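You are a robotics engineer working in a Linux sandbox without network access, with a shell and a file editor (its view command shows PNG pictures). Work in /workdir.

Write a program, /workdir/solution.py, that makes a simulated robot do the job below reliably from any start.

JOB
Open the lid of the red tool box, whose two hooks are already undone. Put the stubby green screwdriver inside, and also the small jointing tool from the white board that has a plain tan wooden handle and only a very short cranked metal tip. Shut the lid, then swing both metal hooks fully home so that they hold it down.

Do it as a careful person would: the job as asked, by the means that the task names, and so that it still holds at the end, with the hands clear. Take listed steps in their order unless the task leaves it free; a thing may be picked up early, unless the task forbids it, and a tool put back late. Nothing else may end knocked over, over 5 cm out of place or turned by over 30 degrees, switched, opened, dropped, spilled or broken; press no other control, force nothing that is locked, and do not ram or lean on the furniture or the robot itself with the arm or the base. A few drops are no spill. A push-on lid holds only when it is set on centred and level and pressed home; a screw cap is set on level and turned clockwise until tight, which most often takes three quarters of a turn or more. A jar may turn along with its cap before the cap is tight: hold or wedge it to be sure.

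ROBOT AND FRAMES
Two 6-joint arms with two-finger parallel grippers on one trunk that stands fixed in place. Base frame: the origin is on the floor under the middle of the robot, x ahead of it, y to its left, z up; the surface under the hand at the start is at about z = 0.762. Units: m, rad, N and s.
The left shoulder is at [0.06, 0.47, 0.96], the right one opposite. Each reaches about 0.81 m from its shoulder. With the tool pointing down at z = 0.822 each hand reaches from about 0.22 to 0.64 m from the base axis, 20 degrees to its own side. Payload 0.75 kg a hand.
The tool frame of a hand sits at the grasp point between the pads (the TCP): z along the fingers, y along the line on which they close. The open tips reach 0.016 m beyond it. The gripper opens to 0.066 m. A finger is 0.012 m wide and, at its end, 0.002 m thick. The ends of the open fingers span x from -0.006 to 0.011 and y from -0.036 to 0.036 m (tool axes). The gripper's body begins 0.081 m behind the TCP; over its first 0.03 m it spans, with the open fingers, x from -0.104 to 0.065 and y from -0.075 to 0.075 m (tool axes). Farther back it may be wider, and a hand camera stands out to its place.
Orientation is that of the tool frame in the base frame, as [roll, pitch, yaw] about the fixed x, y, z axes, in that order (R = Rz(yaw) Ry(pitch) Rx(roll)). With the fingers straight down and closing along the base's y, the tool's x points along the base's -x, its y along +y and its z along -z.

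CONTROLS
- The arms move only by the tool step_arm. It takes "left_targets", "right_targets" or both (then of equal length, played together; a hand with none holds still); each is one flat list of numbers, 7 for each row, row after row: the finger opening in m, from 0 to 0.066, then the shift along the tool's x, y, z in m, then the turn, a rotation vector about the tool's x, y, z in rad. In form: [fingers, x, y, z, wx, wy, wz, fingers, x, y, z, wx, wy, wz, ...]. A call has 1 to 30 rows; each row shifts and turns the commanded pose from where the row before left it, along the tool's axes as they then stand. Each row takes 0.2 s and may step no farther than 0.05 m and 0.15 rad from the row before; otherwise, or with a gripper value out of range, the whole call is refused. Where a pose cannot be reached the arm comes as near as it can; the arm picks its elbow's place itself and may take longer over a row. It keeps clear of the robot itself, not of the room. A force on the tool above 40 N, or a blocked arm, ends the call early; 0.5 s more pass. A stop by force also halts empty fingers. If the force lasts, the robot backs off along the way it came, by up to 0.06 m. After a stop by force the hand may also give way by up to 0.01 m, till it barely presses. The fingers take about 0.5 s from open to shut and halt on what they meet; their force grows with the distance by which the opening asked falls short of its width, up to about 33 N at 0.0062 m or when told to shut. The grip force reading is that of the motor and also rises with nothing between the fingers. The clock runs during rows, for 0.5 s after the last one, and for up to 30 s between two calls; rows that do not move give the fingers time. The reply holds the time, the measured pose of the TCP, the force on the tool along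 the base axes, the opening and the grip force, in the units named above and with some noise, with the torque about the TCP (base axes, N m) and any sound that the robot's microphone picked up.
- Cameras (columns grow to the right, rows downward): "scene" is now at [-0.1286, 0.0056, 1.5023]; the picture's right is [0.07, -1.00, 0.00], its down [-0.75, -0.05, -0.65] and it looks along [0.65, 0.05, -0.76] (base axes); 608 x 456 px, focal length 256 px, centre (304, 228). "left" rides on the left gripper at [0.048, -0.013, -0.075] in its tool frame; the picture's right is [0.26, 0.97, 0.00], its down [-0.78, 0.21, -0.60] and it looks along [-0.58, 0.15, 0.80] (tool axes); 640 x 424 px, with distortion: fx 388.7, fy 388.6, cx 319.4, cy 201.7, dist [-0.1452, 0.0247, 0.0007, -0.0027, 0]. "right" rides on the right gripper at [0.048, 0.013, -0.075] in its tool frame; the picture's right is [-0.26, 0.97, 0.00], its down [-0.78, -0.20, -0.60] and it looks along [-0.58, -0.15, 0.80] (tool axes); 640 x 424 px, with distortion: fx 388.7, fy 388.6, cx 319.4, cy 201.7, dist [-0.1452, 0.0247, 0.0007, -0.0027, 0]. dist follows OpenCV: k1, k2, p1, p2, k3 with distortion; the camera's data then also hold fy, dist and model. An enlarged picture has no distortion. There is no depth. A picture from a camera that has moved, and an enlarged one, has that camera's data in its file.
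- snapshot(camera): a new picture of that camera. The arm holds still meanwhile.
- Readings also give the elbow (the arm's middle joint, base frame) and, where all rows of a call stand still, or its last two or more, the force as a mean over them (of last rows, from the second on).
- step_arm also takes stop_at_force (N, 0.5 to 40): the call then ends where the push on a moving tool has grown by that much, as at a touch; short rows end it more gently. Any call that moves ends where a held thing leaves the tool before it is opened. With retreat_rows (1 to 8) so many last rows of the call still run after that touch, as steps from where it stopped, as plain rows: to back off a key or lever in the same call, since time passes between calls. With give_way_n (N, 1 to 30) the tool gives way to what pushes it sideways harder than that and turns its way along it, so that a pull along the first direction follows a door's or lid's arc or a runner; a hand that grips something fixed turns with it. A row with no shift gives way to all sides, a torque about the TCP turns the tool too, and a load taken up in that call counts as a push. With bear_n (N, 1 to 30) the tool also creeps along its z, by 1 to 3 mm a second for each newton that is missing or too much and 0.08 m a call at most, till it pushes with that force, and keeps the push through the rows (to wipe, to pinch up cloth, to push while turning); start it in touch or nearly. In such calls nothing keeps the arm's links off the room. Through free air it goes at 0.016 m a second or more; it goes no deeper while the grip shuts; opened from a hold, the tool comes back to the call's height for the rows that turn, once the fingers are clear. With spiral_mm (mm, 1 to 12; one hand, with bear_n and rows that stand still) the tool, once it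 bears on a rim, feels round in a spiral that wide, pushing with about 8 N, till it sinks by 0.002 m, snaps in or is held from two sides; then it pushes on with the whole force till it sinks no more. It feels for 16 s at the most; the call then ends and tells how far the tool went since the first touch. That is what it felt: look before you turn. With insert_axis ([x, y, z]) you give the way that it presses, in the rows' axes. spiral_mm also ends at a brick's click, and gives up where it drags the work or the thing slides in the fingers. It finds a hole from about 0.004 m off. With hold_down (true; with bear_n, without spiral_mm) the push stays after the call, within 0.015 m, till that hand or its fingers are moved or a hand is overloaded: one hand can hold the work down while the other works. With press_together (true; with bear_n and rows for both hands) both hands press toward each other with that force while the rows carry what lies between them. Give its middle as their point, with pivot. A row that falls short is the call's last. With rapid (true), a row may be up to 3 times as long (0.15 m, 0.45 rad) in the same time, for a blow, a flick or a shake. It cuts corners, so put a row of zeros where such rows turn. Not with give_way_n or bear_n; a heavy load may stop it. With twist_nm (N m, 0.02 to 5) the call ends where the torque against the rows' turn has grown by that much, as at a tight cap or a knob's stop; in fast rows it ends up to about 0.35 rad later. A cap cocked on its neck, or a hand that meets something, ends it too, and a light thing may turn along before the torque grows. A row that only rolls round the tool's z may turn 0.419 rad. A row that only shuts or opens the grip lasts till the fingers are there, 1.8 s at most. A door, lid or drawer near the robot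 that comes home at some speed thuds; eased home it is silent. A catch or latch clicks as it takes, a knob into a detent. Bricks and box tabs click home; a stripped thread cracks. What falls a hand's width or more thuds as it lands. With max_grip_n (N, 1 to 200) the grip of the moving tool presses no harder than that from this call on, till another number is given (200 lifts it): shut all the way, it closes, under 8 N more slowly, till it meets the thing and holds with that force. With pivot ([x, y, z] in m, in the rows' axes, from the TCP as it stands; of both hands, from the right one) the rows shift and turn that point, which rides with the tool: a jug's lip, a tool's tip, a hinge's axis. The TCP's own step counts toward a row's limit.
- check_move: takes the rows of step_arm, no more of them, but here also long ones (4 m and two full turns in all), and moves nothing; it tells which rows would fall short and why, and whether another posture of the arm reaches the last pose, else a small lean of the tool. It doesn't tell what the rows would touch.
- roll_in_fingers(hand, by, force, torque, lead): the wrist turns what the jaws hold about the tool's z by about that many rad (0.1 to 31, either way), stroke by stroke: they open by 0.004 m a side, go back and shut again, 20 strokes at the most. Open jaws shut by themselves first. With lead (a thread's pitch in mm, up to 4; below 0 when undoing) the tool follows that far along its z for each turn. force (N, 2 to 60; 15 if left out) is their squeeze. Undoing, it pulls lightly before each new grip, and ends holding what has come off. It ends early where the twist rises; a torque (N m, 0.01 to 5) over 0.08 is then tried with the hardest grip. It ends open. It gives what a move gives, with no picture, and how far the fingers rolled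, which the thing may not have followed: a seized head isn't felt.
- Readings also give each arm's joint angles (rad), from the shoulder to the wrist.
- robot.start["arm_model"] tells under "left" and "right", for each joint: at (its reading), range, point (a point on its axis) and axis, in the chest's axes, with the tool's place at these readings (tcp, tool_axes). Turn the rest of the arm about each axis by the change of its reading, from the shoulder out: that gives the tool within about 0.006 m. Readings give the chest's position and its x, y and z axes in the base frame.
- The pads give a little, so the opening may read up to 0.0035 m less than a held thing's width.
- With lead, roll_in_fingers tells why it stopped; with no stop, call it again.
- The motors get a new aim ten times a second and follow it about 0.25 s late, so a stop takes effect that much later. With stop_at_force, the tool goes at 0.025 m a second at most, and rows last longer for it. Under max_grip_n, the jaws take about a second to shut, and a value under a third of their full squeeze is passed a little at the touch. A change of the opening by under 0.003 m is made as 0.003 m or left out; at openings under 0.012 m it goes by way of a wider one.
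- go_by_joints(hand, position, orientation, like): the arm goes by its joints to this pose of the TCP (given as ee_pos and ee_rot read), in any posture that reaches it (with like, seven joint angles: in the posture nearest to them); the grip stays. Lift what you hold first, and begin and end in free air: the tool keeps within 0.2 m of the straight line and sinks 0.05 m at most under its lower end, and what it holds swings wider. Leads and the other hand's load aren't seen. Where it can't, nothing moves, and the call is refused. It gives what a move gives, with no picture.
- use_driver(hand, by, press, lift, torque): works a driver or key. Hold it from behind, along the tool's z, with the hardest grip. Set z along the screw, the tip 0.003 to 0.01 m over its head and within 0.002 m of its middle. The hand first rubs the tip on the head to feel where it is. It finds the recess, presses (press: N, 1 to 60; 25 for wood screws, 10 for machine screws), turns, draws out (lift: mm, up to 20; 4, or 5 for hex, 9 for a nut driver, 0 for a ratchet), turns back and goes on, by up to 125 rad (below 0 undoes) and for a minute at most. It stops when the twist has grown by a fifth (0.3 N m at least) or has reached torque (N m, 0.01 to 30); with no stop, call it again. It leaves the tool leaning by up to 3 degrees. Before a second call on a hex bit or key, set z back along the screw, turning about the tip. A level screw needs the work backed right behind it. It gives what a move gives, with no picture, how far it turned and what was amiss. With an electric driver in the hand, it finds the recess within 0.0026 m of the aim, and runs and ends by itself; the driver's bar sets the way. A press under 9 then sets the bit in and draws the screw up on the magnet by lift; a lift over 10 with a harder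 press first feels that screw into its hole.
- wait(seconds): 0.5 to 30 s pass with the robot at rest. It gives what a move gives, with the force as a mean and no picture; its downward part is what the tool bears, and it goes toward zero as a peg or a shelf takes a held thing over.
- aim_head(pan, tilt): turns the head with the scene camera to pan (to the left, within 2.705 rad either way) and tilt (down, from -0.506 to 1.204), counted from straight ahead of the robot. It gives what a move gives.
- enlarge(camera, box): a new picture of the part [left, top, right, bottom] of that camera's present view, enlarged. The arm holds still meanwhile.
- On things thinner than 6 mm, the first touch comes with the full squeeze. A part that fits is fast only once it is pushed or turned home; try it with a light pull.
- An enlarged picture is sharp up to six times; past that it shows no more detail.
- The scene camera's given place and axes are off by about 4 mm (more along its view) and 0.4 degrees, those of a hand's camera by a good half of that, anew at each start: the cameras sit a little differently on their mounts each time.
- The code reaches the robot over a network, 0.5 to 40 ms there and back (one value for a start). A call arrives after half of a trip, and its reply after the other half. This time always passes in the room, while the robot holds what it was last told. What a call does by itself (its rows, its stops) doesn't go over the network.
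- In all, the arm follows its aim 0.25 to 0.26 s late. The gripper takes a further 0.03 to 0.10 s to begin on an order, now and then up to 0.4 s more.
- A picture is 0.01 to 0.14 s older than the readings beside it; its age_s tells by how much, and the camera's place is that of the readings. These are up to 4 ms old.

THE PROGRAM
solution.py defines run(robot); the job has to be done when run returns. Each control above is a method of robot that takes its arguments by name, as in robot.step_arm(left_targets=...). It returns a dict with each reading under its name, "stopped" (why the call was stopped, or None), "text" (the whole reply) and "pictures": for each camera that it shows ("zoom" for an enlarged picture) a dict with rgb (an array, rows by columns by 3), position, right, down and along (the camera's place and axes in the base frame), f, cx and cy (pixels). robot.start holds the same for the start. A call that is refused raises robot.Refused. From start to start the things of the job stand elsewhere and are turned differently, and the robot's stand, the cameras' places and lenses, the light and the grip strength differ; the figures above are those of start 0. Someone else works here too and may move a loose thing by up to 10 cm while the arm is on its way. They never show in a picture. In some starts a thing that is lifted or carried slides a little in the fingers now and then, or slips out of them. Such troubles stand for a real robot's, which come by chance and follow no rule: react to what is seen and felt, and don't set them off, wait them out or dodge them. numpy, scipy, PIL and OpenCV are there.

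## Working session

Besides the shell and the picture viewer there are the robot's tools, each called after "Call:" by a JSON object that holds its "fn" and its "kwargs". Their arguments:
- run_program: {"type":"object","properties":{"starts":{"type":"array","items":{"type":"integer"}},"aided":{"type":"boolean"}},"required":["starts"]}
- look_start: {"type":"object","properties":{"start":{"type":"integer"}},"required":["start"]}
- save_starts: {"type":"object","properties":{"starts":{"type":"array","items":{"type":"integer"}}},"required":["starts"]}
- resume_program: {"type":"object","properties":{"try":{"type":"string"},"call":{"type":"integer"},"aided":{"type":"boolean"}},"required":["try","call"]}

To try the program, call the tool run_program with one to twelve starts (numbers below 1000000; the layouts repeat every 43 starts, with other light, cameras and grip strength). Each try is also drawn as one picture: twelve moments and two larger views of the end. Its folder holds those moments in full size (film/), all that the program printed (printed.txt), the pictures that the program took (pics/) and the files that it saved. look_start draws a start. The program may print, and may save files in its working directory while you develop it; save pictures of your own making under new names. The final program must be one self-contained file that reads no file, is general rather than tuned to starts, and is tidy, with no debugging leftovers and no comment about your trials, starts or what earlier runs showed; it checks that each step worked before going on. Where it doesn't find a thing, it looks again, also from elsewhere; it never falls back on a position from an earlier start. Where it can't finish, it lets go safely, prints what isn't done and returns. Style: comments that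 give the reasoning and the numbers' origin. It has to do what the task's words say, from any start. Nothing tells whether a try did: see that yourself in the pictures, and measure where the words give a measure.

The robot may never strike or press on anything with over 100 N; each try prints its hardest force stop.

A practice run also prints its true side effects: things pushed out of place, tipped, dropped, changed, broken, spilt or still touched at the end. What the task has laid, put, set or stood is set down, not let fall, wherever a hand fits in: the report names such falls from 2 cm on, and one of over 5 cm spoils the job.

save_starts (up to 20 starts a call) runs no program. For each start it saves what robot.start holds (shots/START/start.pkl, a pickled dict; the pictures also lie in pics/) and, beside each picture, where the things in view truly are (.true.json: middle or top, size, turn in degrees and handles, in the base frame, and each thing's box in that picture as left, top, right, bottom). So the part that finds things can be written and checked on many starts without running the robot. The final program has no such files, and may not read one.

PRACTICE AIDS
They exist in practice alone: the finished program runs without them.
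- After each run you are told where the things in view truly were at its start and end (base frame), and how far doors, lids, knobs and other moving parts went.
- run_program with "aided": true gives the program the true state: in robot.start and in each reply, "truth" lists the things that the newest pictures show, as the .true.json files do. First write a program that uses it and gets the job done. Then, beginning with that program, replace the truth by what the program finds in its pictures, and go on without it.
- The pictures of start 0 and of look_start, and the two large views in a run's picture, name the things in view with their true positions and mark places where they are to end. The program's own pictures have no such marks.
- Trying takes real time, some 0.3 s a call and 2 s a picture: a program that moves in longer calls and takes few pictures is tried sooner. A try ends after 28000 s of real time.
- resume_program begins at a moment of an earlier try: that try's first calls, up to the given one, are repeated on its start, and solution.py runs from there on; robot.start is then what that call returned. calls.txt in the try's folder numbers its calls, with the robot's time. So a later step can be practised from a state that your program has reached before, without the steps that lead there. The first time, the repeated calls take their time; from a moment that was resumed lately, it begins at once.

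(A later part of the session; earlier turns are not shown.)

```bash
cd /workdir; wc -l src/*.py; cat src/f_job.py
```

```text
   403 src/a_geom.py
   346 src/b_plans.py
   367 src/c_sight.py
   162 src/d_arm.py
   147 src/e_things.py
   698 src/f_job.py
  2123 total


# ---------------------------------------------------------------- the job
SLIDE, LID = "slide", "lid"        # a piece of work is named by these, a tool or a hook's end
Held = namedtuple("Held", "tool side grasp way_back opening")
# A tool in full sight scores over SURE; other tools, edges and shadows seldom reach LIKELY.
LIKELY, SURE = 0.46, 0.55


class Unseen(Trouble):
    """No camera can be brought to a place."""


def holds(tool, width):
    """Whether the fingers stand as they do on a tool's handle, which tapers."""
    return -0.009 < width - 2 * tool.radius < 0.006


def nearest_first(places, point):
    return sorted(places, key=lambda entry: np.linalg.norm(entry[0][:2] - point[:2]))


class Job:
    def __init__(self, robot):
        self.robot = robot
        self.estimate = Estimate()
        self.arms = Arms(robot, self.estimate)
        self.overview = Picture(robot.start["pictures"]["scene"], HEAD, None)
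        self.home = None                   # where the box belongs
        self.last_seen = None              # where it stood, unless a hand has been at it since
        self.tin = None
        self.calibrated = False
        self.places = {}                   # of the tools outside the box, as last seen
        self.lost = {}                     # where those were last whose place isn't known
        self.misses = dict.fromkeys(TOOLS, 0)
        self.stowed = {}                   # of those laid in it, in its frame
        self.held = None
        self.pushes = dict.fromkeys(ENDS, 0)
        self.knocked = {}                  # the angles of hooks that were seen farther open
        self.hooked = set()
        self.setbacks = 0                  # tries that have failed since the last step that worked
        self.slides = 0
        self.way_out = []                  # the moves that take the hands safely off their work

    @property
    def box(self):
        return self.estimate.box

    @property
    def lid(self):
        return self.estimate.lid

    # ------------------------------------------------------------ what is in the way
    def room(self, weight=1, but=None):
        """The solids beside the box.  The weight is for when a hand is to come close to them."""
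        tin = [] if self.tin is None else tin_solids(self.tin, weight)
        tools = [tool_solids(tool, pose) for tool, pose in self.places.items() if tool is not but]
        return sum(tools, BODY + tin + [slab(TABLE, weight)])

    def room_for(self, tool, box):
        """What a hand that stows a tool has to mind."""
        inside = [tool_solids(other, box @ pose) for other, pose in self.stowed.items()]
        return sum(inside, self.room(3, tool))

    def obstacles(self, side):
        """All that a travelling arm keeps off: also the board behind the box, with its clutter."""
        solids = self.room() + [slab(TABLE + 0.07)] + arm_solids(-side, self.arms[-side].q)
        if self.home is not None:
            board = place(self.home, OUTLINE)[:, 0].max() + 0.04
            solids += [slab(CLUTTER_TOP, start=board), *box_solids(self.box, self.lid)]
        return solids

    # ------------------------------------------------------------ getting about
    def travel(self, side, pose):
        arm = self.arms[side]
        ways = plan_travels(side, arm.q, joints(side, pose)[0], arm.opening, self.obstacles(side),
                            arm.load)
        way = next(filter(partial(self.arms.can_go, side), itertools.islice(ways, 30)), None)
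        if way is None:
            raise Trouble(f"the {arm.name} arm finds no free way")
        self.arms.play({side: way}, FAST)

    def park(self, *sides):
        """Takes hands up and aside, out of the scene camera's sight of the bench."""
        for side in sides or NAME:
            rest = shift([0.28, -0.55 * side, 1.16]) @ DOWN
            if apart(self.arms[side].pose, rest)[0] > 0.05:
                self.travel(side, rest)

    def approach(self, side, path, opening):
        """Goes to the first pose of a path at the box and looks.  Returns the path, corrected.

        Where the lid's angle proves different, the path's first three poses go with the lid.
        """
        box, lid = self.box, self.lid
        self.arms.open(side, opening)
        self.travel(side, path[0])
        self.check_box(self.look(side))
        if apart(box, self.box)[0] > 0.025:
            raise Trouble("the box has been moved")
        self.last_seen = None
        swung = lid_pose((self.lid - lid) * (np.arange(len(path)) < 3))
        return self.box @ swung @ inv(box) @ path

    def letting_go(self, side, opening, path):
        return [partial(self.arms.open, side, opening),
                partial(self.arms.follow, side, path, 2 * SLOW)]

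    def leave(self, way_out=None):
        """Takes the hands off their work.  If that is interrupted, a further call goes on."""
        self.way_out = way_out or self.way_out
        while self.way_out:
            self.way_out[0]()
            del self.way_out[0]

    # ------------------------------------------------------------ looking
    def develop(self, data, camera):
        picture = Picture(data, camera, self.arms[camera].motors if camera else None)
        picture.pose = self.estimate.camera(picture)
        balls = [arm_balls(side, arm.q, arm.width, arm.load) for side, arm in self.arms.items()]
        picture.mask(*(np.concatenate(part) for part in zip(*balls)))
        return picture

    def look(self, side):
        return self.develop(self.robot.snapshot(camera=NAME[side])["pictures"][NAME[side]], side)

    def zoom(self, point, radius):
        """The scene camera's enlarged picture of what lies within this radius of a point."""
        size = np.array(self.overview.rgb.shape[1::-1])
        half = radius * self.overview.focal[0] / np.linalg.norm(point - self.overview.eye)
        half = np.minimum(half * size / size[1], size / 2)
        middle = np.clip(self.overview.pixels(np.asarray(point)), half, size - half)
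        frame = [int(round(value)) for value in np.r_[middle - half, middle + half]]
        return self.develop(self.robot.enlarge(camera="scene", box=frame)["pictures"]["zoom"], HEAD)

    def view(self, side, target, distance, wish=-Z, near=None):
        """Takes a hand's camera to see a point, and looks."""
        arm = self.arms[side]
        plan = plan_view(target, distance, wish, side, arm.mount, arm.q if near is None else near,
                         self.obstacles(side))
        if not plan:
            raise Unseen(f"the {arm.name} camera can't be brought to look")
        self.arms.open(side, OPEN)
        self.travel(side, plan.path[0])
        return self.look(side)

    def side_for(self, point):
        """The arm on a point's side; the other one makes way."""
        side = LEFT if point[1] > 0 else RIGHT
        self.park(-side)
        return side

    def learn(self, picture):
        tin = [] if self.tin is None else tin_solids(self.tin)
        return self.estimate.learn(picture, BODY[:1] + tin)

    def check_box(self, picture):
        """Refines the box's pose from a hand's picture, or else from the scene camera's."""
        if not self.learn(picture) and not self.learn(self.zoom(self.box[:3, 3] + 0.1 * Z, 0.27)):
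            raise Trouble("the box is not where it was")

    def survey(self):
        """Finds out where the box and the tin stand, and whether the box is open."""
        self.park()
        picture = self.zoom([0.42, 0, TABLE + 0.1], 0.42)
        self.find_tin(picture)
        self.find_box(picture)
        if self.home is None:
            self.find_front()
            self.home = self.box
        elif self.last_seen is not None and apart(self.last_seen, self.box)[0] > 0.015:
            self.home = self.box @ inv(self.last_seen) @ self.home     # someone else has moved it
        self.last_seen = self.box

    def find_box(self, picture):
        """Searches the whole bench each time: near a wrong place the long edges may fit as well."""
        angles = [0] if self.home is None else [0, LID_OPEN]
        found = [(*search_box(picture, angle), angle) for angle in angles]
        note("lid", np.round([f[0] for f in found], 2))
        _, x, y, yaw, angle = max(found, key=lambda fit: fit[0] + 0.05 * (fit[-1] == self.lid))
        if not angle and self.home is not None:    # shut, the box looks alike from front and back
            yaw += np.pi * (np.cos(yaw - yaw_of(self.home)) < 0)
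        far, turned = apart(self.box, on_bench(x, y, yaw))
        if far > 0.012 or turned > 0.07:
            self.estimate.set_box(on_bench(x, y, yaw), 0.01)
        self.estimate.loosen_box(0.004)
        self.estimate.set_lid(angle)
        if not self.learn(self.zoom(self.box[:3, 3] + 0.1 * Z, 0.29)):
            raise Trouble("the tool box is not to be seen")

    def find_front(self):
        """Turns the box's frame so that its x points to the side with the hooks."""
        self.estimate.x[2] += np.pi * (self.box[0, 0] > 0)
        picture = self.zoom(place(self.box, [[HALF_W, 0, 0.1]])[0], 0.17)
        self.learn(picture)
        scores = [hook_scores(picture, self.box, end) for end in ENDS]
        note("front", [(float(s.max().round(2)), float(np.median(s).round(2)), int(s.argmax() - 10)) for s in scores])
        self.estimate.x[2] -= np.pi * (np.mean([s.max() - np.median(s) for s in scores]) < 0.12)

    def find_tin(self, picture):
        """Finds the tin, the one tall thing beside the box."""
        score, tin = search_tin(picture, search_tin(picture)[1])
        if self.tin is None or score > 0.7:        # else the open lid hides it
            self.tin = tin
        note("tin", score, tin)

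    def calibrate(self):
        """Shows the box to each hand's camera from two postures, to learn that arm's offsets."""
        for side in NAME:
            middle = self.box[:3, 3] + 0.1 * Z
            inward = unit((middle - shoulder(side)) * [1, 1, 0])
            for wish in (0.7 * inward - Z, 0.5 * np.cross(inward, Z) * side - 0.2 * inward - Z):
                self.check_box(self.view(side, middle - 0.04 * inward, 0.33, wish))
            self.park(side)
        self.calibrated = True

    # ------------------------------------------------------------ the lid
    def take_handle(self, side, path):
        path = self.approach(side, path, BAR_OPENING)
        self.way_out[:0] = self.letting_go(side, BAR_OPENING, path[1::-1])
        self.arms.move(side, between(path[0], path[1], 0.6))
        self.arms.settle(side, path[1])
        if not 0.005 < self.arms.grip(side, 0, 20) < 0.017:
            raise Trouble("the fingers missed the lid's handle")
        return path

    def lowering(self, side, path):
        """The moves that ease the lid home by its handle and let go, from where it is held.

        The hand aims 3 mm low, so that the lid rests before the fingers open.
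        """
        down = np.array([*path[:-2], slide(2, -0.003) @ path[-2]])
        return [partial(self.arms.follow, side, down, SLOW / 2, ease=0.03),
                partial(self.estimate.set_lid, 0), *self.letting_go(side, BAR_OPENING, path[-2:])]

    def raising(self, side, swing):
        """The moves that carry the lid to wide open on the forked fingers and draw them off."""
        return [partial(self.arms.follow, side, swing[2:-1], ease=0.015),
                partial(self.estimate.set_lid, LID_OPEN),
                partial(self.arms.follow, side, swing[-2:], 2 * SLOW)]

    def relay(self, side, pose):
        """Makes ready for the other hand to take the lid over from this one, at this pose.

        Under the lid's weight the hand lags, which is made up for once; still the lid stands a few
        degrees off, and the box has slid some millimetres.  Should the handing over fail, the
        other hand has to be gone before the lid goes back.
        """
        self.arms.move(side, pose)
        self.estimate.set_lid(RELAY, 0.045)
        self.estimate.loosen_box(0.006)
        self.way_out.insert(0, partial(self.park, -side))

    def lid_plans(self):
        """Plans for the handle and the fork, with their paths in the box's frame."""
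        ease, *plans = plan_lid(self.box, self.room())
        if ease < -0.5:
            raise Trouble("the lid is out of reach")
        return [plan and plan._replace(path=inv(self.box) @ plan.path) for plan in plans]

    def open_lid(self):
        handle, fork = self.lid_plans()
        path = self.take_handle(handle.side, self.box @ handle.path)
        self.way_out = self.lowering(handle.side, path[-2::-1])
        if fork:
            self.arms.move(handle.side, path[2:-1])
            self.relay(handle.side, path[-2])
            swing = self.approach(fork.side, self.box @ fork.path, OPEN)
            self.way_out[:0] = self.letting_go(fork.side, OPEN, swing[2::-1])
            self.arms.move(fork.side, between(swing[0], swing[1], 0.4))
            self.arms.move(fork.side, swing[1:3])
            self.leave([*self.letting_go(handle.side, BAR_OPENING, path[-2:]),
                        partial(self.park, handle.side), *self.raising(fork.side, swing)])
        else:
            # The grip ends 10 mm short of the lid's stop, lest the box tip; the lid goes the rest
            # on the open fingers.  They open 5 mm a side only: a tip that digs into the lid sticks.
            short = between(path[-2], path[-3], 0.01 / apart(path[-2], path[-3])[0])
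            self.arms.move(handle.side, [*path[2:-2], short], ease=0.01)
            self.estimate.set_lid(LID_OPEN)
            self.leave(self.letting_go(handle.side, 0.022, np.array([short, *path[-2:]])))

    def shut_lid(self):
        handle, fork = self.lid_plans()
        if fork:
            swing = self.approach(fork.side, self.box @ fork.path[::-1], OPEN)[::-1]
            self.way_out = self.raising(fork.side, swing)
            self.arms.move(fork.side, between(swing[-1], swing[-2], 0.4))
            self.arms.move(fork.side, swing[-2:1:-1])
            self.relay(fork.side, swing[2])
        path = self.take_handle(handle.side, self.box @ handle.path[::-1])
        way_out = self.lowering(handle.side, path[1:])
        if fork:           # 3 degrees up take the lid off the fork, which would drag the box along
            self.arms.move(handle.side, self.box @ lid_pose(0.05) @ inv(self.box) @ path[1])
            way_out[:0] = [partial(self.arms.follow, fork.side, swing[2::-1]),
                           partial(self.park, fork.side)]
        self.leave(way_out)

    # ------------------------------------------------------------ the tools
    def sweep(self, tool):
        """Pictures of all places where a tool may lie, each with a middle and a radius to search.

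        The scene camera comes first.  Then the hands look, beginning where the tool was last, or
< truncated lines 310-410 >
...= plan.side, self.arms[plan.side], self.places[tool]
        path, near = inv(pose) @ plan.path, joints(side, plan.path[0])[0]
        self.spot(tool, self.view(side, middle_of(tool, pose), 0.26, near=near), 0.42)
        # The nearer pictures show only a part of the tool, but from much the posture of the
        # grip, so that the arm's own error cancels.
        self.travel(side, self.places[tool] @ path[0])
        self.spot(tool, self.look(side), 0.37)
        self.way_out = [partial(self.arms.follow, side, self.places[tool] @ path[1::-1], 2 * SLOW)]
        self.arms.settle(side, self.places[tool] @ path[1], 0.004)
        self.spot(tool, self.look(side), 0.33, 0.005)
        pose = self.places[tool]
        path = pose @ path
        self.lose(tool, pose)
        self.misses[tool] += 1
        self.way_out = self.letting_go(side, plan.opening, path[2::-1])
        self.arms.open(side, plan.opening)
        self.arms.settle(side, between(path[1], path[2], 0.25))
        self.arms.lower(side, path[2:3])
        width = self.arms.grip(side, 0)
        note("grip", tool.name, width)
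        if not holds(tool, width):
            raise Trouble(f"the fingers missed the {tool.name}")
        self.misses[tool] -= 1
        grasp = grasp_of(pose, arm.pose)
        # A crank may hang down, if the tool lay on something or turns in the fingers.
        rolls = turn(0, np.sign(pose[2, 2]) * degrees(0, 90, 45))
        arm.load = np.concatenate([tool_balls(tool, inv(grasp) @ roll) for roll in rolls])
        self.held = Held(tool, side, grasp, np.array([path[3], path[1], arm.pose]), plan.opening)
        self.leave([partial(self.arms.follow, side, path[2:], 2 * SLOW)])

    def check_grip(self):
        """Tells whether a tool is still between the fingers, and forgets it if it isn't."""
        if self.held:
            arm = self.arms[self.held.side]
            if not holds(self.held.tool, self.arms.grip(arm.side, 0)):
                self.lose(self.held.tool, arm.pose)
                self.held = arm.load = None
        return bool(self.held)

    def lay(self, way, opening):
        """Lowers the held tool along a way, from the first pose of it, and lets go."""
        tool, side, grasp = self.held[:3]
        arm = self.arms[side]
        self.way_out = [partial(self.arms.follow, side, way[::-1], 2 * SLOW)]
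        self.arms.settle(side, way[0], 0.005)
        self.arms.lower(side, way[1:], 1.5 * SLOW)
        if not self.check_grip():
            raise Trouble(f"the {tool.name} has slipped out of the fingers")
        laid = arm.pose @ inv(grasp)
        self.held = arm.load = None
        self.lost[tool] = laid[:3, 3]
        self.leave(self.letting_go(side, opening, way[::-1]))
        return laid

    def put(self):
        """Lays the held tool in the box, and looks that it is there."""
        tool, side, grasp, way_back, _ = self.held
        if self.in_box(way_back[-1, :3, 3]):       # it had fallen in: it is only set down afresh
            laid = self.put_back()
        else:
            plan = self.lid and plan_put(tool, grasp, self.box, self.room_for(tool, self.box), side)
            if not plan:
                self.put_back()
                raise Trouble(f"the {tool.name} can't be laid in the box as it was held")
            laid = self.lay(self.approach(side, plan.path[::-1], 0), plan.opening)
        self.stowed[tool] = inv(self.box) @ laid
        picture = self.view(side, middle_of(tool, laid), 0.3)
        self.learn(picture)
        floor = np.r_[laid[:2, 3], TABLE + WALL + tool.radius]
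        score, state = self.matches(tool, picture, floor, 0.08, degrees(0, 355, 5))[0]
        note("  inside", round(float(score), 2), state)
        # The fingers held it down to the floor, so a faint match in the shade there is believed,
        # and one elsewhere only if it is beyond doubt.
        pose = lying(tool, state) if score > 0.37 else self.find(tool, SURE)
        if pose is None:
            print(f"The {tool.name} was laid on the box's floor, but is not to be seen there.")
        elif self.in_box(pose[:3, 3]):
            self.stowed[tool] = inv(self.box) @ pose
        else:
            del self.stowed[tool]
            self.places[tool] = pose
            raise Trouble(f"the {tool.name} has not stayed in the box")

    def put_back(self):
        self.travel(self.held.side, self.held.way_back[0])
        return self.lay(self.held.way_back, self.held.opening)

    def stow(self, tool):
        fallen_in = self.in_box(self.places[tool][:3, 3])
        _, plan = self.stow_plan(tool, self.box)
        if fallen_in and (not plan or self.misses[tool] > 2):      # no hand fits in there
            self.stowed[tool] = inv(self.box) @ self.places.pop(tool)
        elif plan:
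            self.pick(tool, plan)
            self.put()
        else:
            self.lose(tool, self.places[tool])
            raise Trouble(f"no hand can both take the {tool.name} and lay it in the box")

    # ------------------------------------------------------------ the hooks
    def hook_angle(self, end):
        """Measures a hook's angle, with the scene camera if that faces it, else with a hand's."""
        target = place(self.box, [[HALF_W + 0.01, end * (HOOK_Y + 0.015), HOOK_Z + 0.03]])[0]
        if self.box[0, 0] < 0:
            self.park()
            picture = self.zoom(target, 0.12)
        else:
            side = LEFT if end * self.box[1, 1] > 0 else RIGHT
            self.park(-side)
            aside = (0, 0.6, -0.6)[(self.pushes[end] - 1) % 3]     # a second look is from elsewhere
            picture = self.view(side, target, 0.2, self.box[:3, :3] @ [-1, aside, -1])
        self.check_box(picture)
        scores = hook_scores(picture, self.box, end)
        note("hook", end, scores.max().round(2), np.median(scores).round(2), scores.argmax() - 10)
        return np.radians(scores.argmax() - 10)

    def shut_hook(self, end):
        undone = self.knocked.pop(end, HOOK_UNDONE)
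        plan = plan_hook(self.box, self.room(0.6), end, undone, seed=self.setbacks)
        if plan.merit < -0.01:
            raise Trouble("a hook is out of reach")
        side = plan.side
        path = self.approach(side, plan.path, OPEN)
        inward = -end * self.box[:3, 1]
        self.way_out = [partial(self.arms.follow, side, path[::-1])]
        self.arms.move(side, between(path[0], path[1], 0.4))
        self.arms.settle(side, path[1], 0.003)
        self.arms.move(side, path[2:-1])
        self.arms.move(side, between(path[-2], path[-1], 0.5))     # each stop corrects the lag
        self.pushes[end] += 1
        beyond = 0.005 + 0.003 * self.pushes[end]
        self.arms.move(side, [path[-1], shift(beyond * inward) @ path[-1]], pressing=True)
        note("hook pressed", (self.arms[side].pose[:3, 3] - path[-1, :3, 3]) @ self.box[:3, :3] * 1000)
        # The finger leaves upward too: it may have ridden onto the tab, and would drag that back.
        back = shift(0.012 * (Z - inward)) @ self.arms[side].pose
        self.leave([partial(self.arms.move, side, [back, back @ slide(2, -0.06)], 2 * SLOW)])
        self.estimate.loosen_box(0.003)
        angle = self.hook_angle(end)
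        if angle > HOOK_UNDONE:
            self.knocked[end] = angle
        # The measure errs by up to 4 degrees.  The oftener a hook was pushed, the likelier that is.
        if not -6.5 < np.degrees(angle) < 2.5 + self.pushes[end]:
            raise Trouble("a hook is not fully home")
        self.hooked.add(end)

    # ------------------------------------------------------------ sliding the box
    def ease(self, box, work):
        """The merit of the best way to do a piece of work with the box standing here."""
        if work == SLIDE:
            return min(map(merit, plan_slide(self.box, box, self.room()))) + 0.004
        if work == LID:
            return plan_lid(box, self.room())[0]
        if work in ENDS:                   # a finger that grazes the box still pushes the hook
            return plan_hook(box, self.room(0.6), work).merit + 0.005
        return 1 if self.in_box(self.places[work][:3, 3]) else self.stow_plan(work, box, 0.009)[0]

    def stands(self, reach=0.04):
        """Other places for the box as (cost, pose), the cheapest first.

        It stays within this reach and 24 degrees of where it belongs, no nearer the board and
        little nearer the bench's edge.  A slide costs 6 mm of merit, each further one more,
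        and 3 mm for each 0.1 m that the box's walls then stand off their place.
        """
        x, y, yaw = grid(*[np.linspace(-reach, reach, 5)] * 2, degrees(-24, 24, 6))
        boxes = shift(np.c_[x, y, 0 * x]) @ self.home @ turn(2, yaw)
        was, then = place(self.home, OUTLINE), place(boxes, OUTLINE)
        ways = np.linalg.norm(then - place(self.box, OUTLINE), axis=2).mean(1)
        free = ((np.hypot(x, y) < 1.05 * reach) & (ways > 0.015)
                & (then[..., 0].max(1) < was[:, 0].max() + 0.005)
                & (then[..., 0].min(1) > was[:, 0].min() - 0.025))
        costs = 0.006 + 0.003 * self.slides + 0.03 * np.linalg.norm(then - was, axis=2).mean(1)
        return [(costs[i], boxes[i]) for i in np.argsort(costs) if free[i]]

    def make_room(self, works):
        """Slides the open box if it is astray or stands badly for the work left.  Tells if it did.

        A place is worth the least merit of that work, up to 9 mm.  If no place will do for all
        of it, one is sought for the next piece alone.  To free a tool that has fallen beside it,
        the box may for a while go farther than the 5 cm and 30 degrees within which it has to end.
        """
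        def worth(box, wanted, to_beat):
            far, turned = apart(self.home, box)
            least = -0.011 if far > 0.045 or turned > np.radians(28) else 0.009
            for work in list(wanted):
                least = min(least, self.ease(box, work))
                if least <= to_beat:       # at the next place this is likely to fail again
                    wanted.sort(key=lambda other: other != work)
                    break
            return least

        for wanted in (list(works), [works[0]]):
            best = max(worth(self.box, wanted, -0.012) - 0.002 * self.setbacks, -0.012)
            wanted, goal = [SLIDE, *wanted], None
            for cost, stand in self.stands():
                if 0.009 - cost > best:
                    value = worth(stand, wanted, best + cost) - cost
                    best, goal = (value, stand) if value > best else (best, goal)
            if best > -0.012:
                break
        else:
            goal = next((stand for _, stand in self.stands(0.08) if works[0] in TOOLS
                         and all(self.ease(stand, work) > 0.003 for work in wanted)), None)
        note("room", len(works), round(best * 1000), goal is not None and (twist(inv(self.box) @ goal)[[0, 1, 5]] * [1000, 1000, 57.3]).round())
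        if goal is not None:
            self.slide_box(goal)
        return goal is not None

    def slide_box(self, goal):
        first, paths = self.box, {}
        self.slides += 1
        for _, side, opening, path in plan_slide(first, goal, self.room()):
            path = paths[side] = self.approach(side, self.box @ inv(first) @ path, opening)
            self.way_out = [partial(self.arms.open, side, opening), *self.way_out,
                            partial(self.arms.back_off, side)]
            self.arms.move(side, between(path[0], path[1], 0.5))
            self.arms.settle(side, path[1])
            self.arms.grip(side, 0, 20)
            note("pinch", side, self.arms[side].width, (place(inv(self.box) @ self.arms[side].pose, [TIP])[0] * 1000).round())
        ways = {side: self.arms[side].along(path[2:-1]) for side, path in paths.items()}
        try:
            self.arms.play(ways, SLOW / 2)
        finally:                           # the box has come about as far as the hands have
            come = sum(apart(path[1], self.arms[side].pose)[0] for side, path in paths.items())
            whole = sum(apart(path[1], path[-2])[0] for path in paths.values())
            self.estimate.set_box(between(first, goal, come / whole), 0.006)
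        self.leave()

    # ------------------------------------------------------------ the order of things
    def do(self, work):
        if work in TOOLS:
            self.stow(work)
        elif work in ENDS:
            self.shut_hook(work)
        elif self.lid:
            self.shut_lid()
        else:
            self.open_lid()

    def advance(self):
        """Looks how things stand and does the next step.  Tells whether all is done."""
        self.check_grip()
        self.leave()
        if self.held:
            self.put()
        self.survey()
        missing = tuple(tool for tool in TOOLS if tool not in self.stowed)
        undone = tuple(end for end in sorted(ENDS, key=self.pushes.get) if end not in self.hooked)
        works = ((*missing, LID) if self.lid else (LID, *missing) * bool(missing)) + undone
        unplaced = [tool for tool in missing if tool not in self.places]
        if not self.calibrated:
            self.calibrate()
        elif unplaced:
            pose = self.find(unplaced[0])
            if pose is None:
                raise Trouble(f"the {unplaced[0].name} is not to be seen")
            self.places[unplaced[0]] = pose
        elif works:
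            if not (self.lid and self.make_room(works)):
                self.setbacks += 1
                self.do(works[0])
            self.setbacks = 0
        else:
            return True
        return False

    def give_up(self):
        """Sets down what is held, takes the hands away and says what is left to do."""
        def set_down():
            if self.check_grip():
                self.put_back()

        for step in self.leave, set_down, self.leave, self.park:
            with suppress(Trouble):
                step()
        left = [f"put the {tool.name} in the box" for tool in TOOLS if tool not in self.stowed]
        left += ["shut the lid"] * bool(left or self.lid)
        left += ["swing the hooks home"] * (len(self.hooked) < len(ENDS))
        print("Not done:", ", ".join(left or ["look the work over"]))


def run(robot):
    job = Job(robot)
    troubles = []
    for _ in range(70):                    # the job takes about a dozen steps if nothing goes amiss
        try:
            if job.advance():
                print("Both tools are in the box, the lid is shut and both hooks are home.",
                      f"The box stands {100 * apart(job.home, job.box)[0]:.1f} cm from its place.")
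                return
            troubles.append(None)
        except Trouble as trouble:
            print(f"Trying again, as {trouble}.")
            troubles.append("halted" if isinstance(trouble, Halted) else str(trouble))
            if troubles[-8:].count(troubles[-1]) > 3:
                break
    job.give_up()
```

```bash
cd /workdir; sed -n 120,200p runs/047_start1038/notes.txt; ls runs/047_start1038; cat runs/047_start1038/printed.txt
```

```text
[177]   settle 1 2.9
[180] force 32
[180] hook pressed [ 0.814 -1.382 -0.108]
[181] force 32
[181] > hook_angle -1
[184]   learn 1 True 0 box [ 0.378 -0.208] 24.5 (array([ 4.2, -0.1]), 'lid', -0.0)
[184] hook -1 0.48 0.28 4
[184] Trying again, as a hook is not fully home.
[184] > survey
[187] tin 0.8390956 [0.428 0.157]
[187] lid [1.05 0.74]
[188]   learn 0 True 0 box [ 0.378 -0.208] 24.6 (array([ 4.2, -0.5]), 'lid', -0.0)
[188] > shut_hook 1
[191]   learn -1 True 0 box [ 0.378 -0.208] 24.5 (array([ 4.4, -0.5]), 'lid', -0.0)
[193]   settle -1 1.5
[196] force 32
[196] hook pressed [ 1.958 -5.682 -0.711]
[197] > hook_angle 1
[200]   learn -1 True 0 box [ 0.379 -0.213] 23.7 (array([ 3.4, -2. ]), 'lid', -0.0)
[200] hook 1 0.56 0.22 -1
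[200] > survey
[204] tin 0.83543825 [0.427 0.157]
[204] lid [1.04 0.75]
[205]   learn 0 True 0 box [ 0.381 -0.212] 23.6 (array([ 4.6, -1.5]), 'lid', -0.0)
[205] > shut_hook -1
[208]   learn 1 True 0 box [ 0.381 -0.212] 23.6 (array([ 4.6, -1.4]), 'lid', -0.0)
[212]   settle 1 3.7
[213]   truth stubby screwdriver [0.369, -0.188, 0.782] -> [0.361, -0.179, 0.782] -66.0
[213]   truth tool box [0.374, -0.206, 0.822] -> [0.366, -0.197, 0.822] 117.0
[213]   truth short jointer [0.332, -0.164, 0.778] -> [0.323, -0.157, 0.778] 148.0
[215] hook pressed [ 0.658 11.473 -0.238]
[216] > hook_angle -1
[219]   learn 1 True 0 box [ 0.382 -0.211] 24.7 (array([ 15.8, -14. ]), 'lid', -0.0)
[219] hook -1 0.44 0.27 -6
[219] > survey
[222] tin 0.8368479 [0.43  0.157]
[222] lid [1.03 0.76]
[223]   learn 0 True 0 box [ 0.371 -0.198] 26.8 (array([ 4.6, -0.8]), 'lid', -0.0)
[223] Both tools are in the box, the lid is shut and both hooks are home. The box stands 4.6 cm from its place.
[223] cpu 207
calls.txt
film
film.png
log.pkl
notes.txt
pics
printed.txt
solution.py
trace.txt
Trying again, as a hook is not fully home.
Both tools are in the box, the lid is shut and both hooks are home. The box stands 4.6 cm from its place.
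```

```bash
cd /workdir; sed -n 305,415p src/f_job.py; cat dev/z_log.py
```

```text
        low = (TABLE + BOARD_TOP) / 2 + tool.radius
        on_tin = np.r_[self.tin, TIN_TOP + tool.radius]
        eye = self.overview.eye
        sight = self.box[:3, 3] + LID_TOP * Z - eye
        hint = self.lost.get(tool, eye + sight * (low - eye[2]) / sight[2])
        tiles = nearest_first([(np.array([0.52, y, low]), 0.28) for y in (-0.4, 0, 0.4)], hint)
        spots = [(point, 0.17) for point in
                 np.array(grid((0.31, 0.49, 0.67), np.linspace(-0.6, 0.6, 7), [low])).T]
        inside = place(self.box, [(0, y, WALL + tool.radius) for y in (-0.1, 0.1)])
        spots += [(point, 0.12) for point in inside if self.lid]
        self.park()
        for middle, radius in [(on_tin, TIN_R)] * (tool is SCREWDRIVER) + tiles:
            yield self.zoom(middle, radius + 0.04), middle, radius
        for middle, radius in nearest_first(spots + [(on_tin, TIN_R)], hint):
            with suppress(Unseen):
                yield self.view(self.side_for(middle), middle, 0.36), middle, radius

    def matches(self, tool, picture, middle, radius, yaws):
        """The best few matches as (score, state), weighed by their place.

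        The shade in the box costs about 0.07, and a lost tool is seldom far from where it was.
        """
        found = ToolSearch(picture, tool, middle, radius).matches(yaws, tool.overs, 3)
        return best_first(
            (score + 0.07 * self.in_box(state)
             - 0.15 * np.linalg.norm(state[:2] - self.lost.get(tool, state)[:2]), state)
            for score, state in found)

    def find(self, tool, least=LIKELY):
        """A tool's pose, or None.  A likely match is checked at once, doubtful ones at the end."""
        doubtful = []
        for picture, middle, radius in self.sweep(tool):
            for score, state in self.matches(tool, picture, middle, radius, degrees(0, 355, 5)):
                note("  match", picture.camera, round(float(score), 2), state)
                if score > LIKELY:
                    score, pose = self.confirm(tool, picture.eye, state)
                    if score > SURE:
                        return pose
                doubtful.append((score, picture.eye, state))
        checked = best_first(self.confirm(tool, *match[1:]) for match in best_first(doubtful)[:4])
        return checked[0][1] if checked and checked[0][0] > least else None

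    def confirm(self, tool, eye, state):
        """Looks at a match from another side.  Returns its score and its pose.

        The two lines of sight cross at the tool, which tells what it lies on.
        """
        first = unit(state[:3] - eye)
        aside = unit(first * [1, 1, 0] + 1e-6)
        try:
            picture = self.view(self.side_for(state), middle_of(tool, lying(tool, state)), 0.28,
                                -Z - 0.5 * aside)
        except Unseen:
            return 0, None
        yaws = state[3] + degrees(-20, 20, 5)
        score, state = self.matches(tool, picture, state[:3], 0.04, yaws)[0]
        second = unit(state[:3] - picture.eye)
        reach = np.linalg.lstsq(np.c_[second, -first], eye - picture.eye, rcond=None)[0][0]
        # The crossing errs by a few millimetres, mostly upward, and tells little where the lines
        # are nearly parallel.
        height = picture.eye[2] + reach * second[2] if first @ second < 0.96 else state[2]
        state[:3] += second * (self.rest_height(tool, state, height) - state[2]) / second[2]
        note("  confirm", round(float(score), 2), state, round(height, 4), np.degrees(np.arccos(first @ second)).round())
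        return score, lying(tool, state)

    def rest_height(self, tool, point, height):
        """The height of a tool's axis: on the level that fits a measured height, if one does."""
        ground = TABLE + WALL * self.in_box(point)
        levels = np.array([ground, BOARD_TOP, TIN_TOP]) + tool.radius
        level = levels[levels < height + 0.006].max(initial=levels[0])
        return level if height - level < 0.012 else height - 0.004

    def in_box(self, point):
        x, y, z = place(inv(self.box), [point[:3]])[0]
        return abs(x) < HALF_W and abs(y) < HALF_L and z < RIM / 2

    def spot(self, tool, picture, least, radius=0.013):
        """Corrects a tool's place from a hand's picture, where it should score at least so much."""
        self.learn(picture)
        pose = self.places[tool]
        search = ToolSearch(picture, tool, pose[:3, 3], radius)
        score, state = search.matches(yaw_of(pose) + degrees(-10, 10, 5), [pose[2, 2] < 0])[0]
        note("  spot", round(float(score), 2), state, ((state[:3] - pose[:3, 3]) @ pose[:3, :3] * 1000).round(1))
        if score < least:
            self.lose(tool, pose)
            raise Trouble(f"the {tool.name} is not where it was")
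        self.places[tool] = lying(tool, state)

    def lose(self, tool, pose):
        self.places.pop(tool, None)
        self.lost[tool] = pose[:3, 3]

    def stow_plan(self, tool, box, enough=0.012):
        """After a miss the fingers try another site, as something may lie beside the first."""
        site = (0, 0.5, -0.5)[self.misses[tool] % 3]
        return plan_stow(tool, self.places[tool], box, self.room_for(tool, box), site, enough)

    def pick(self, tool, plan):
        side, arm, pose = plan.side, self.arms[plan.side], self.places[tool]
        path, near = inv(pose) @ plan.path, joints(side, plan.path[0])[0]
        self.spot(tool, self.view(side, middle_of(tool, pose), 0.26, near=near), 0.42)
        # The nearer pictures show only a part of the tool, but from much the posture of the
        # grip, so that the arm's own error cancels.
        self.travel(side, self.places[tool] @ path[0])
        self.spot(tool, self.look(side), 0.37)
        self.way_out = [partial(self.arms.follow, side, self.places[tool] @ path[1::-1], 2 * SLOW)]
        self.arms.settle(side, self.places[tool] @ path[1], 0.004)
        self.spot(tool, self.look(side), 0.33, 0.005)
        pose = self.places[tool]
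        path = pose @ path
        self.lose(tool, pose)


# ======== development only: logging ========
import pickle, time, traceback
LOG = []; WHAT = ['']; TRUTH = {}; CALLS = [0]
np.set_printoptions(precision=3, suppress=True, linewidth=160)
def _note(*a):
    with open('notes.txt', 'a') as f: f.write('[%d] ' % CALLS[0] + ' '.join(str(x) for x in a) + '\n')
_print = print_ = print; note = _note
def print(*a): _note(*a); _print(*a)
class Spy:
    def __init__(s, r): s.r = r; s.start = r.start; s.Refused = r.Refused; s.eat(r.start)
    def eat(s, rep):
        for t in rep.get('truth') or []:
            old = TRUTH.get(t['name']); TRUTH[t['name']] = t; t['call'] = CALLS[0]
            if old and 'centre' in t and t['name'] not in ('tool box lid',) and 'hook' not in t['name'] and np.linalg.norm(np.subtract(old['centre'], t['centre'])) > 0.006: _note('  truth', t['name'], old['centre'], '->', t['centre'], t.get('yaw'))
    def __getattr__(s, n):
        def f(**k):
            CALLS[0] += 1; rep = getattr(s.r, n)(**k); s.eat(rep)
            if rep.get('stopped'): _note('STOPPED', rep['stopped'])
            for l in rep['text'].split('\n'):
                if any(w in l for w in ('sound', 'heard', 'hear', 'short', 'out of reach')): _note('TEXT', l[:200])
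            if n == 'step_arm':
                s.last = rep
                if WHAT[0].startswith(('open_lid', 'shut_', 'take_', 'slide')) and 'tool box' in TRUTH:
                    t = TRUTH['tool box']; hs = [h for h in ('left', 'right') if h + '_targets' in k]
                    with open('trace.txt', 'a') as f: print_(CALLS[0], WHAT[0], len(k[hs[0] + '_targets']) // 7, hs[0][0], np.round(np.array(rep[hs[0] + '_ee_pos']) * 1000, 1), 'box', np.round(np.array(t['centre']) * 1000).astype(int), t['yaw'], 'lid', TRUTH['tool box lid']['now'], 'F', round(np.linalg.norm(rep[hs[0] + '_force'])), [v['now'] for n_, v in TRUTH.items() if 'hook' in n_ and 'now' in v], file=f)
                F = max(np.linalg.norm(rep[h + '_force']) for h in ('left', 'right'))
                if F > 30: _note('force', round(F))
            return rep
        return f
def _wrap(cls, name, fmt=None):
    old = getattr(cls, name)
    def f(self, *a, **k):
        t = time.process_time()
        if not fmt: WHAT[0] = name + ''.join(' ' + x.name for x in a if hasattr(x, 'name')); _note('>', name, *[getattr(x, 'name', x) for x in a if not isinstance(x, (np.ndarray, Plan))])
        r = old(self, *a, **k)
        if fmt: fmt(self, r, *a, **k)
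        return r
    setattr(cls, name, f)
def _dev(self, p, data, camera):
    LOG.append(dict(call=CALLS[0], data={k: v for k, v in data.items() if k != 'rgb'}, jpg=cv2.imencode('.png', data['rgb'])[1], camera=camera, motors=p.motors, pose=p.pose, x=self.estimate.x.copy(), P=self.estimate.P.copy(), free=np.packbits(p.free > 0.99), lid=self.lid, truth=dict(TRUTH), places={t.name: p for t, p in self.places.items()}, tin=self.tin, held=self.held and (self.held.tool.name, self.held.side, self.held.grasp), hands={s: (a.pose, a.width) for s, a in self.arms.items()}, box=self.box, what=WHAT[0]))
    p.entry = LOG[-1]
def _learn(self, ok, p):
    e = ''
    if 'tool box' in TRUTH: e = ((self.box[:2, 3] - TRUTH['tool box']['centre'][:2]) * 1000).round(1), 'lid', TRUTH['tool box lid']['now']
    p.entry['pose'] = p.pose; p.entry['box'] = self.box
    _note('  learn', p.camera, ok, np.round(getattr(self.estimate, 'support', 0), 2), 'box', self.estimate.x[:2].round(4), np.degrees(self.estimate.x[2]).round(1), e); self.estimate.support = 0
_wrap(Job, 'develop', _dev); _wrap(Job, 'learn', _learn)
for n in ('survey', 'open_lid', 'shut_lid', 'pick', 'put', 'find', 'shut_hook', 'slide_box', 'calibrate', 'stow', 'take_handle', 'hook_angle'): _wrap(Job, n)
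_run = run
def run(robot):
    try: _run(Spy(robot))
    except Exception: _print(traceback.format_exc()[-700:]); _note(traceback.format_exc())
    finally: pickle.dump(LOG, open('log.pkl', 'wb')); _note('cpu', round(time.process_time()))
```

```bash
cd /workdir; grep shut_hook runs/047_start1038/trace.txt; cat src/d_arm.py; grep -n "def plan_hook" -A55 src/b_plans.py
```

```text
172 shut_hook 1 r [ 273.3 -546.2 1161.9] box [ 374 -208  822] 114.0 lid -0.0 F 7 [52.7, 52.7]
174 shut_hook 28 r [ 557.2 -343.3  947.6] box [ 374 -208  822] 114.0 lid -0.0 F 26 [52.7, 52.7]
176 shut_hook 4 r [ 553.6 -326.9  924.1] box [ 374 -208  822] 114.0 lid -0.0 F 22 [52.7, 52.7]
177 shut_hook 5 r [ 545.3 -303.2  900.6] box [ 374 -208  822] 114.0 lid -0.0 F 9 [52.7, 52.7]
178 shut_hook 8 r [ 528.8 -281.6  936. ] box [ 374 -208  822] 114.0 lid -0.0 F 27 [52.7, 15.6]
179 shut_hook 3 r [ 525.7 -274.7  943.9] box [ 374 -208  822] 114.0 lid -0.0 F 16 [52.8, 4.7]
180 shut_hook 3 r [ 523.4 -271.2  946.1] box [ 374 -208  822] 114.0 lid -0.0 F 32 [52.8, -0.0]
181 shut_hook 9 r [ 548.7 -318.9  999.6] box [ 374 -208  822] 114.0 lid -0.0 F 32 [52.8, 0.0]
190 shut_hook 28 l [413.4   2.5 938.3] box [ 374 -208  822] 114.0 lid -0.0 F 24 [52.8, 0.0]
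192 shut_hook 3 l [418.1  -8.1 916.8] box [ 374 -208  822] 114.0 lid -0.0 F 22 [52.8, 0.0]
193 shut_hook 5 l [414.6 -21.9 883.7] box [ 374 -208  822] 114.0 lid -0.0 F 24 [52.8, 0.0]
194 shut_hook 9 l [426.6 -48.3 934.2] box [ 374 -208  822] 114.0 lid -0.0 F 26 [16.3, 0.0]
195 shut_hook 3 l [427.9 -54.2 938.8] box [ 374 -208  822] 114.0 lid -0.0 F 28 [7.6, 0.0]
196 shut_hook 4 l [433.3 -65.2 942.6] box [ 376 -211  822] 113.0 lid -0.0 F 32 [-0.0, 0.0]
197 shut_hook 5 l [422.6 -13.4 998.2] box [ 376 -211  822] 113.0 lid -0.0 F 23 [0.0, 0.0]
207 shut_hook 28 r [ 555.5 -344.3  944.3] box [ 376 -211  822] 113.0 lid -0.0 F 26 [0.0, 0.0]
209 shut_hook 3 r [ 555.2 -330.8  924.2] box [ 376 -211  822] 113.0 lid -0.0 F 5 [0.0, 0.0]
210 shut_hook 5 r [ 549.4 -316.5  902.1] box [ 376 -211  822] 113.0 lid -0.0 F 24 [0.0, -0.0]
211 shut_hook 3 r [ 546.5 -312.6  894.7] box [ 375 -208  822] 114.0 lid -0.0 F 9 [0.0, -0.0]
212 shut_hook 3 r [ 544.1 -309.8  894.1] box [ 374 -206  822] 115.0 lid -0.0 F 11 [0.0, -0.0]
213 shut_hook 8 r [ 524.8 -274.1  941.6] box [ 366 -197  822] 117.0 lid -0.0 F 11 [0.0, 0.0]
214 shut_hook 3 r [ 525.7 -276.7  945. ] box [ 366 -197  822] 117.0 lid -0.0 F 26 [0.0, 0.0]
215 shut_hook 3 r [ 518.  -259.5  948.1] box [ 366 -197  822] 117.0 lid -0.0 F 27 [0.0, 0.0]
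216 shut_hook 5 r [ 537.4 -305.8 1008. ] box [ 366 -197  822] 117.0 lid -0.0 F 30 [0.0, 0.0]


# ---------------------------------------------------------------- moving the arms
FAST, SLOW = 0.028, 0.008          # metres a row: through free air, and near or at things


class Halted(Trouble):
    """The robot ended a move early."""


class Arm:
    """One arm, moved in true joint angles.

    A soft joint with friction comes to rest short of its command, and lower.  So the command
    leads the wanted angle by that much, on whichever side the joint last moved to.
    """

    def __init__(self, side, estimate, start):
        self.side, self.name, self.estimate = side, NAME[side], estimate
        self.opening, self.load = OPEN, None
        self.pulling = np.zeros(6)         # -1 to 1: where in its play each joint's command lies
        self.read(start)
        self.planned = self.motors         # what the present command should give in free air
        self.mount = inv(self.pose) @ Picture(start["pictures"][self.name], side, None).given

    def read(self, reply):
        T = shift(reply[self.name + "_ee_pos"])
        T[:3, :3] = Rotation.from_euler("xyz", reply[self.name + "_ee_rot"]).as_matrix()
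        self.motors = joints(self.side, T)[0]
        self.width = reply[self.name + "_grip_width"]

    @property
    def q(self):
        return self.motors + self.estimate.offsets(self.side)

    @property
    def pose(self):
        return tool_pose(self.side, self.q)

    @property
    def aim(self):
        return tool_pose(self.side, self.planned + self.estimate.offsets(self.side))

    def command(self):
        """The commanded pose.  Play and sag were measured on free moves in many postures."""
        heading = turn(2, -self.side * self.planned[0]) @ shift(-shoulder(self.side))
        lever = np.dot([1 / 2, 1 / 3, 1 / 6], [(heading @ T)[0, 3]      # of the arm's weight
                                                for T in links(self.side, self.planned)])
        play = np.array([0.0033, 0.010 + 0.026 * abs(lever), 0.0075, 0.0032, 0.0044, 0.0033])
        sag = np.array([0, 0.068 * lever, 0.0055, 0, 0, 0])
        return tool_pose(self.side, self.planned + play * self.pulling - sag)

    def rows(self, way):
        """Rows for step_arm that lead through these motor angles."""
        rows = []
        for motors in way:
            before = self.command()
            turned = np.clip((motors - self.planned) / 0.001, -0.7, 0.7)
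            self.pulling, self.planned = np.clip(self.pulling + turned, -1, 1), motors
            rows += [self.opening, *twist(inv(before) @ self.command())]
        return [float(value) for value in rows]

    def along(self, poses):
        """True joint angles along straight lines from where the hand is meant to be."""
        poses = [self.aim, *np.reshape(poses, (-1, 4, 4))]
        line = [between(a, b, t) for a, b in zip(poses, poses[1:]) for t in np.linspace(0, 1, 6)]
        return joints(self.side, np.array(line))[0]


class Arms(dict):
    """Both arms by side, and the moves that they make alone or together."""

    def __init__(self, robot, estimate):
        super().__init__({side: Arm(side, estimate, robot.start) for side in NAME})
        self.robot = robot

    def call(self, rows, **options):
        try:
            reply = self.robot.step_arm(**{NAME[side] + "_targets": rows[side] for side in rows},
                                        **options)
        except self.robot.Refused as refusal:
            raise Trouble(f"a move was refused: {refusal}") from refusal
        for arm in self.values():
            arm.read(reply)
        if reply["stopped"] or "out of reach" in reply["text"]:
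            for side in rows:
                self[side].planned, self[side].pulling = self[side].motors, np.zeros(6)
            raise Halted(str(reply["stopped"] or "a move fell short"))

    def can_go(self, side, way):
        """Asks the robot, which also knows where an arm would meet its body, about a way."""
        arm = copy.copy(self[side])
        rows = arm.rows(way[4::5] - arm.estimate.offsets(side))
        try:
            reply = self.robot.check_move(**{arm.name + "_targets": rows})
        except self.robot.Refused:
            return False
        return "fall short" not in reply["text"]

    def play(self, ways, pace, pressing=False, ease=0):
        """Moves arms along their true joint angles, in step, at about this pace.

        Afterward a hand's lag is taken to last, so that the next move makes up for it, unless
        the hand is pressing on something.  The last bit, as long as ease, goes at a quarter pace.
        """
        ways = {side: np.r_[[self[side].planned], way - self[side].estimate.offsets(side)]
                for side, way in ways.items()}
        effort = 0
        for side, way in ways.items():
            poses = tool_pose(side, way)
            steps = np.array([apart(a, b) for a, b in zip(poses, poses[1:])])
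            effort = np.maximum(effort, np.c_[steps, np.abs(np.diff(way, axis=0))].dot(
                np.diag([1] + [0.25] * 7)).max(1))
        done = np.r_[0, np.cumsum(effort + 1e-9)]
        done += 3 * np.maximum(done - max(done[-1] - ease, 0), 0)
        marks = np.linspace(0, done[-1], max(4, 2 + int(done[-1] / pace)))[1:]
        for part in np.array_split(marks, 1 + len(marks) // 30):
            self.call({side: self[side].rows(interp1d(done, way, axis=0)(part))
                       for side, way in ways.items()})
        for side in () if pressing else ways:
            self[side].planned = self[side].motors

    def move(self, side, poses, pace=SLOW, pressing=False, ease=0):
        self.play({side: self[side].along(poses)}, pace, pressing, ease)

    def follow(self, side, path, pace=SLOW, ease=0):
        """Goes along a path from where the hand has got to on it."""
        nearest = np.linalg.norm(path[:, :3, 3] - self[side].pose[:3, 3], axis=1).argmin()
        self.move(side, path[min(nearest + 1, len(path) - 1):], pace, ease=ease)

    def settle(self, side, pose, within=0.002):
        """Goes to a pose nearby, and corrects what is left."""
        for _ in range(3):
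            self.move(side, pose)
            left = apart(self[side].pose, pose)[0]
            if left < within or left > 0.012:      # that far off, something is in the way
                break
        note("  settle", side, round(left * 1000, 1))

    def lower(self, side, poses, pace=SLOW):
        """Goes down along poses.  A hand that comes to rest on something sooner eases off there."""
        arm, pose = self[side], poses[-1]
        self.move(side, poses, pace, pressing=True, ease=0.008)
        short = arm.pose[2, 3] - pose[2, 3]
        note("lower", ((arm.pose[:3, 3] - pose[:3, 3]) * 1000).round(1))
        if short > 0.003:
            self.move(side, slide(2, short) @ pose)
        elif apart(arm.pose, pose)[0] > 0.002:
            arm.planned = arm.motors
            self.move(side, pose)

    def back_off(self, side):
        self.move(side, self[side].aim @ slide(2, -0.06), 2 * SLOW)

    def grip(self, side, opening, force=200):
        self[side].opening = opening
        self.call({side: [opening, 0, 0, 0, 0, 0, 0]}, max_grip_n=force)
        return self[side].width

    def open(self, side, opening):
        if self[side].opening != opening:
            self.grip(side, opening)
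82:def plan_hook(box, room, end, undone=HOOK_UNDONE, seed=0):
83-    """Push a hook's tab along its arc with one finger tip, from the angle undone to home.
84-
85-    The path: standing off, a finger's width outside the tab, the arc.  The solid tab is kept
86-    12 mm ahead of the tip throughout, so that no other part of the hand meets it much sooner.
87-    Behind the box there is too little room and reach for a grid, so a random search finds the
88-    hand's lean, tilt and roll and the tip's place on the tab, at both ends of the arc.
89-    """
90-    t = np.linspace(0, 1, 5)
91-    angles = (1 - t) * (undone + 0.25)
92-    hooks = box @ hook_pose(end, angles)
93-    parts = HOOK_PARTS * [1, end, 1]
94-    # A finger that came down on the hook would swing it farther open, so it gives it a wide berth.
95-    berth = np.outer(t == 0, [0, 0.007 * end, 0.007])
96-    fixed = room + box_solids(box, 0, hooks=False)
97-    scenes = [fixed + [block(box @ hook_pose(end, undone), *part) for part in parts]] * 2
98-    scenes += [fixed + [block(box @ hook_pose(end, a - 0.23), *parts[3], 1.5)] for a in angles[1:]]
99-    body = np.array([ball for ball in hand_balls(OPEN) if ball[2] < -0.075])
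100-
101-    def lay_out(states, finger):
102-        lean, tilt, roll, proud, radius = (np.c_[1 - t, t] @ states).transpose(2, 0, 1)
103-        hand = turn(2, yaw_of(box)) @ turn(0, -end * lean) @ turn(1, tilt) @ DOWN @ turn(2, roll)
104-        tips = hooks @ shift(np.stack([proud, 0 * proud + parts[3, 1, 1], radius], -1) + berth)
105-        arc = shift(tips[..., :3, 3]) @ hand @ shift(-TIP - finger * Y * OPEN / 2)
106-        # The tip pushes best with its end or its flat pad, so either should face along the arc.
107-        ahead = (-end * hooks[:, :3, 1:2] * hand[..., :3, :3]).sum(-2)
108-        facing = np.hypot(np.maximum(ahead[..., 2], 0), np.maximum(-finger * ahead[..., 1], 0))
109-        cost = (0.01 * (1 - facing) + 80 * (proud - 0.018) ** 2 + 80 * (radius - 0.051) ** 2
110-                + 0.0005 * lean ** 2).max(1) + 0.003 * np.ptp(states, axis=1).sum(1)
111-        # The gripper's body may jut out over the board, so it keeps 10 mm above what lies there.
112-        lowest = (place(arc, body[:, :3])[..., 2] - body[:, 3]).min((1, 2))
113-        cost += np.maximum(CLUTTER_TOP + 0.01 - lowest, 0)
114-        return chain(arc[:, 0] @ slide(2, -0.06), arc), cost
115-
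116-    random, plans = np.random.default_rng(seed), []
117-    for side, finger in itertools.product(NAME, (-1, 1)):
118-        states = random.uniform([-0.5, -0.3, -np.pi, 0.018, 0.051], [1.5, 0.8, np.pi, 0.022, 0.056],
119-                                (1000, 1, 5)).repeat(2, 1)
120-        for spread in np.geomspace(1, 0.05, 8):
121-            paths, cost = lay_out(states, finger)
122-            worth = merits(side, paths, [OPEN] * 6, scenes) - cost
123-            best = np.argsort(-worth)[:12]
124-            if worth[best[0]] < -0.02 - 0.1 * spread:
125-                break
126-            steps = random.normal(size=(12, 15, 1, 5)) + 0.5 * random.normal(size=(12, 15, 2, 5))
127-            steps[:, 0] = 0
128-            steps *= [0.2, 0.1, 0.25, 0.002, 0.002]
129-            states = np.concatenate(states[best, None] + spread * steps)
130-        plans.append(Plan(worth[best[0]], side, OPEN, paths[best[0]]))
131-    return max(plans, key=merit)
132-
133-
134-def plan_picks(tool, pose, room, site=0):
135-    """Ways to take a lying tool by its handle, the best one for each lean of each hand.
136-
137-    The finger tips go a few millimetres past the handle's axis, if possible at the site wished
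```

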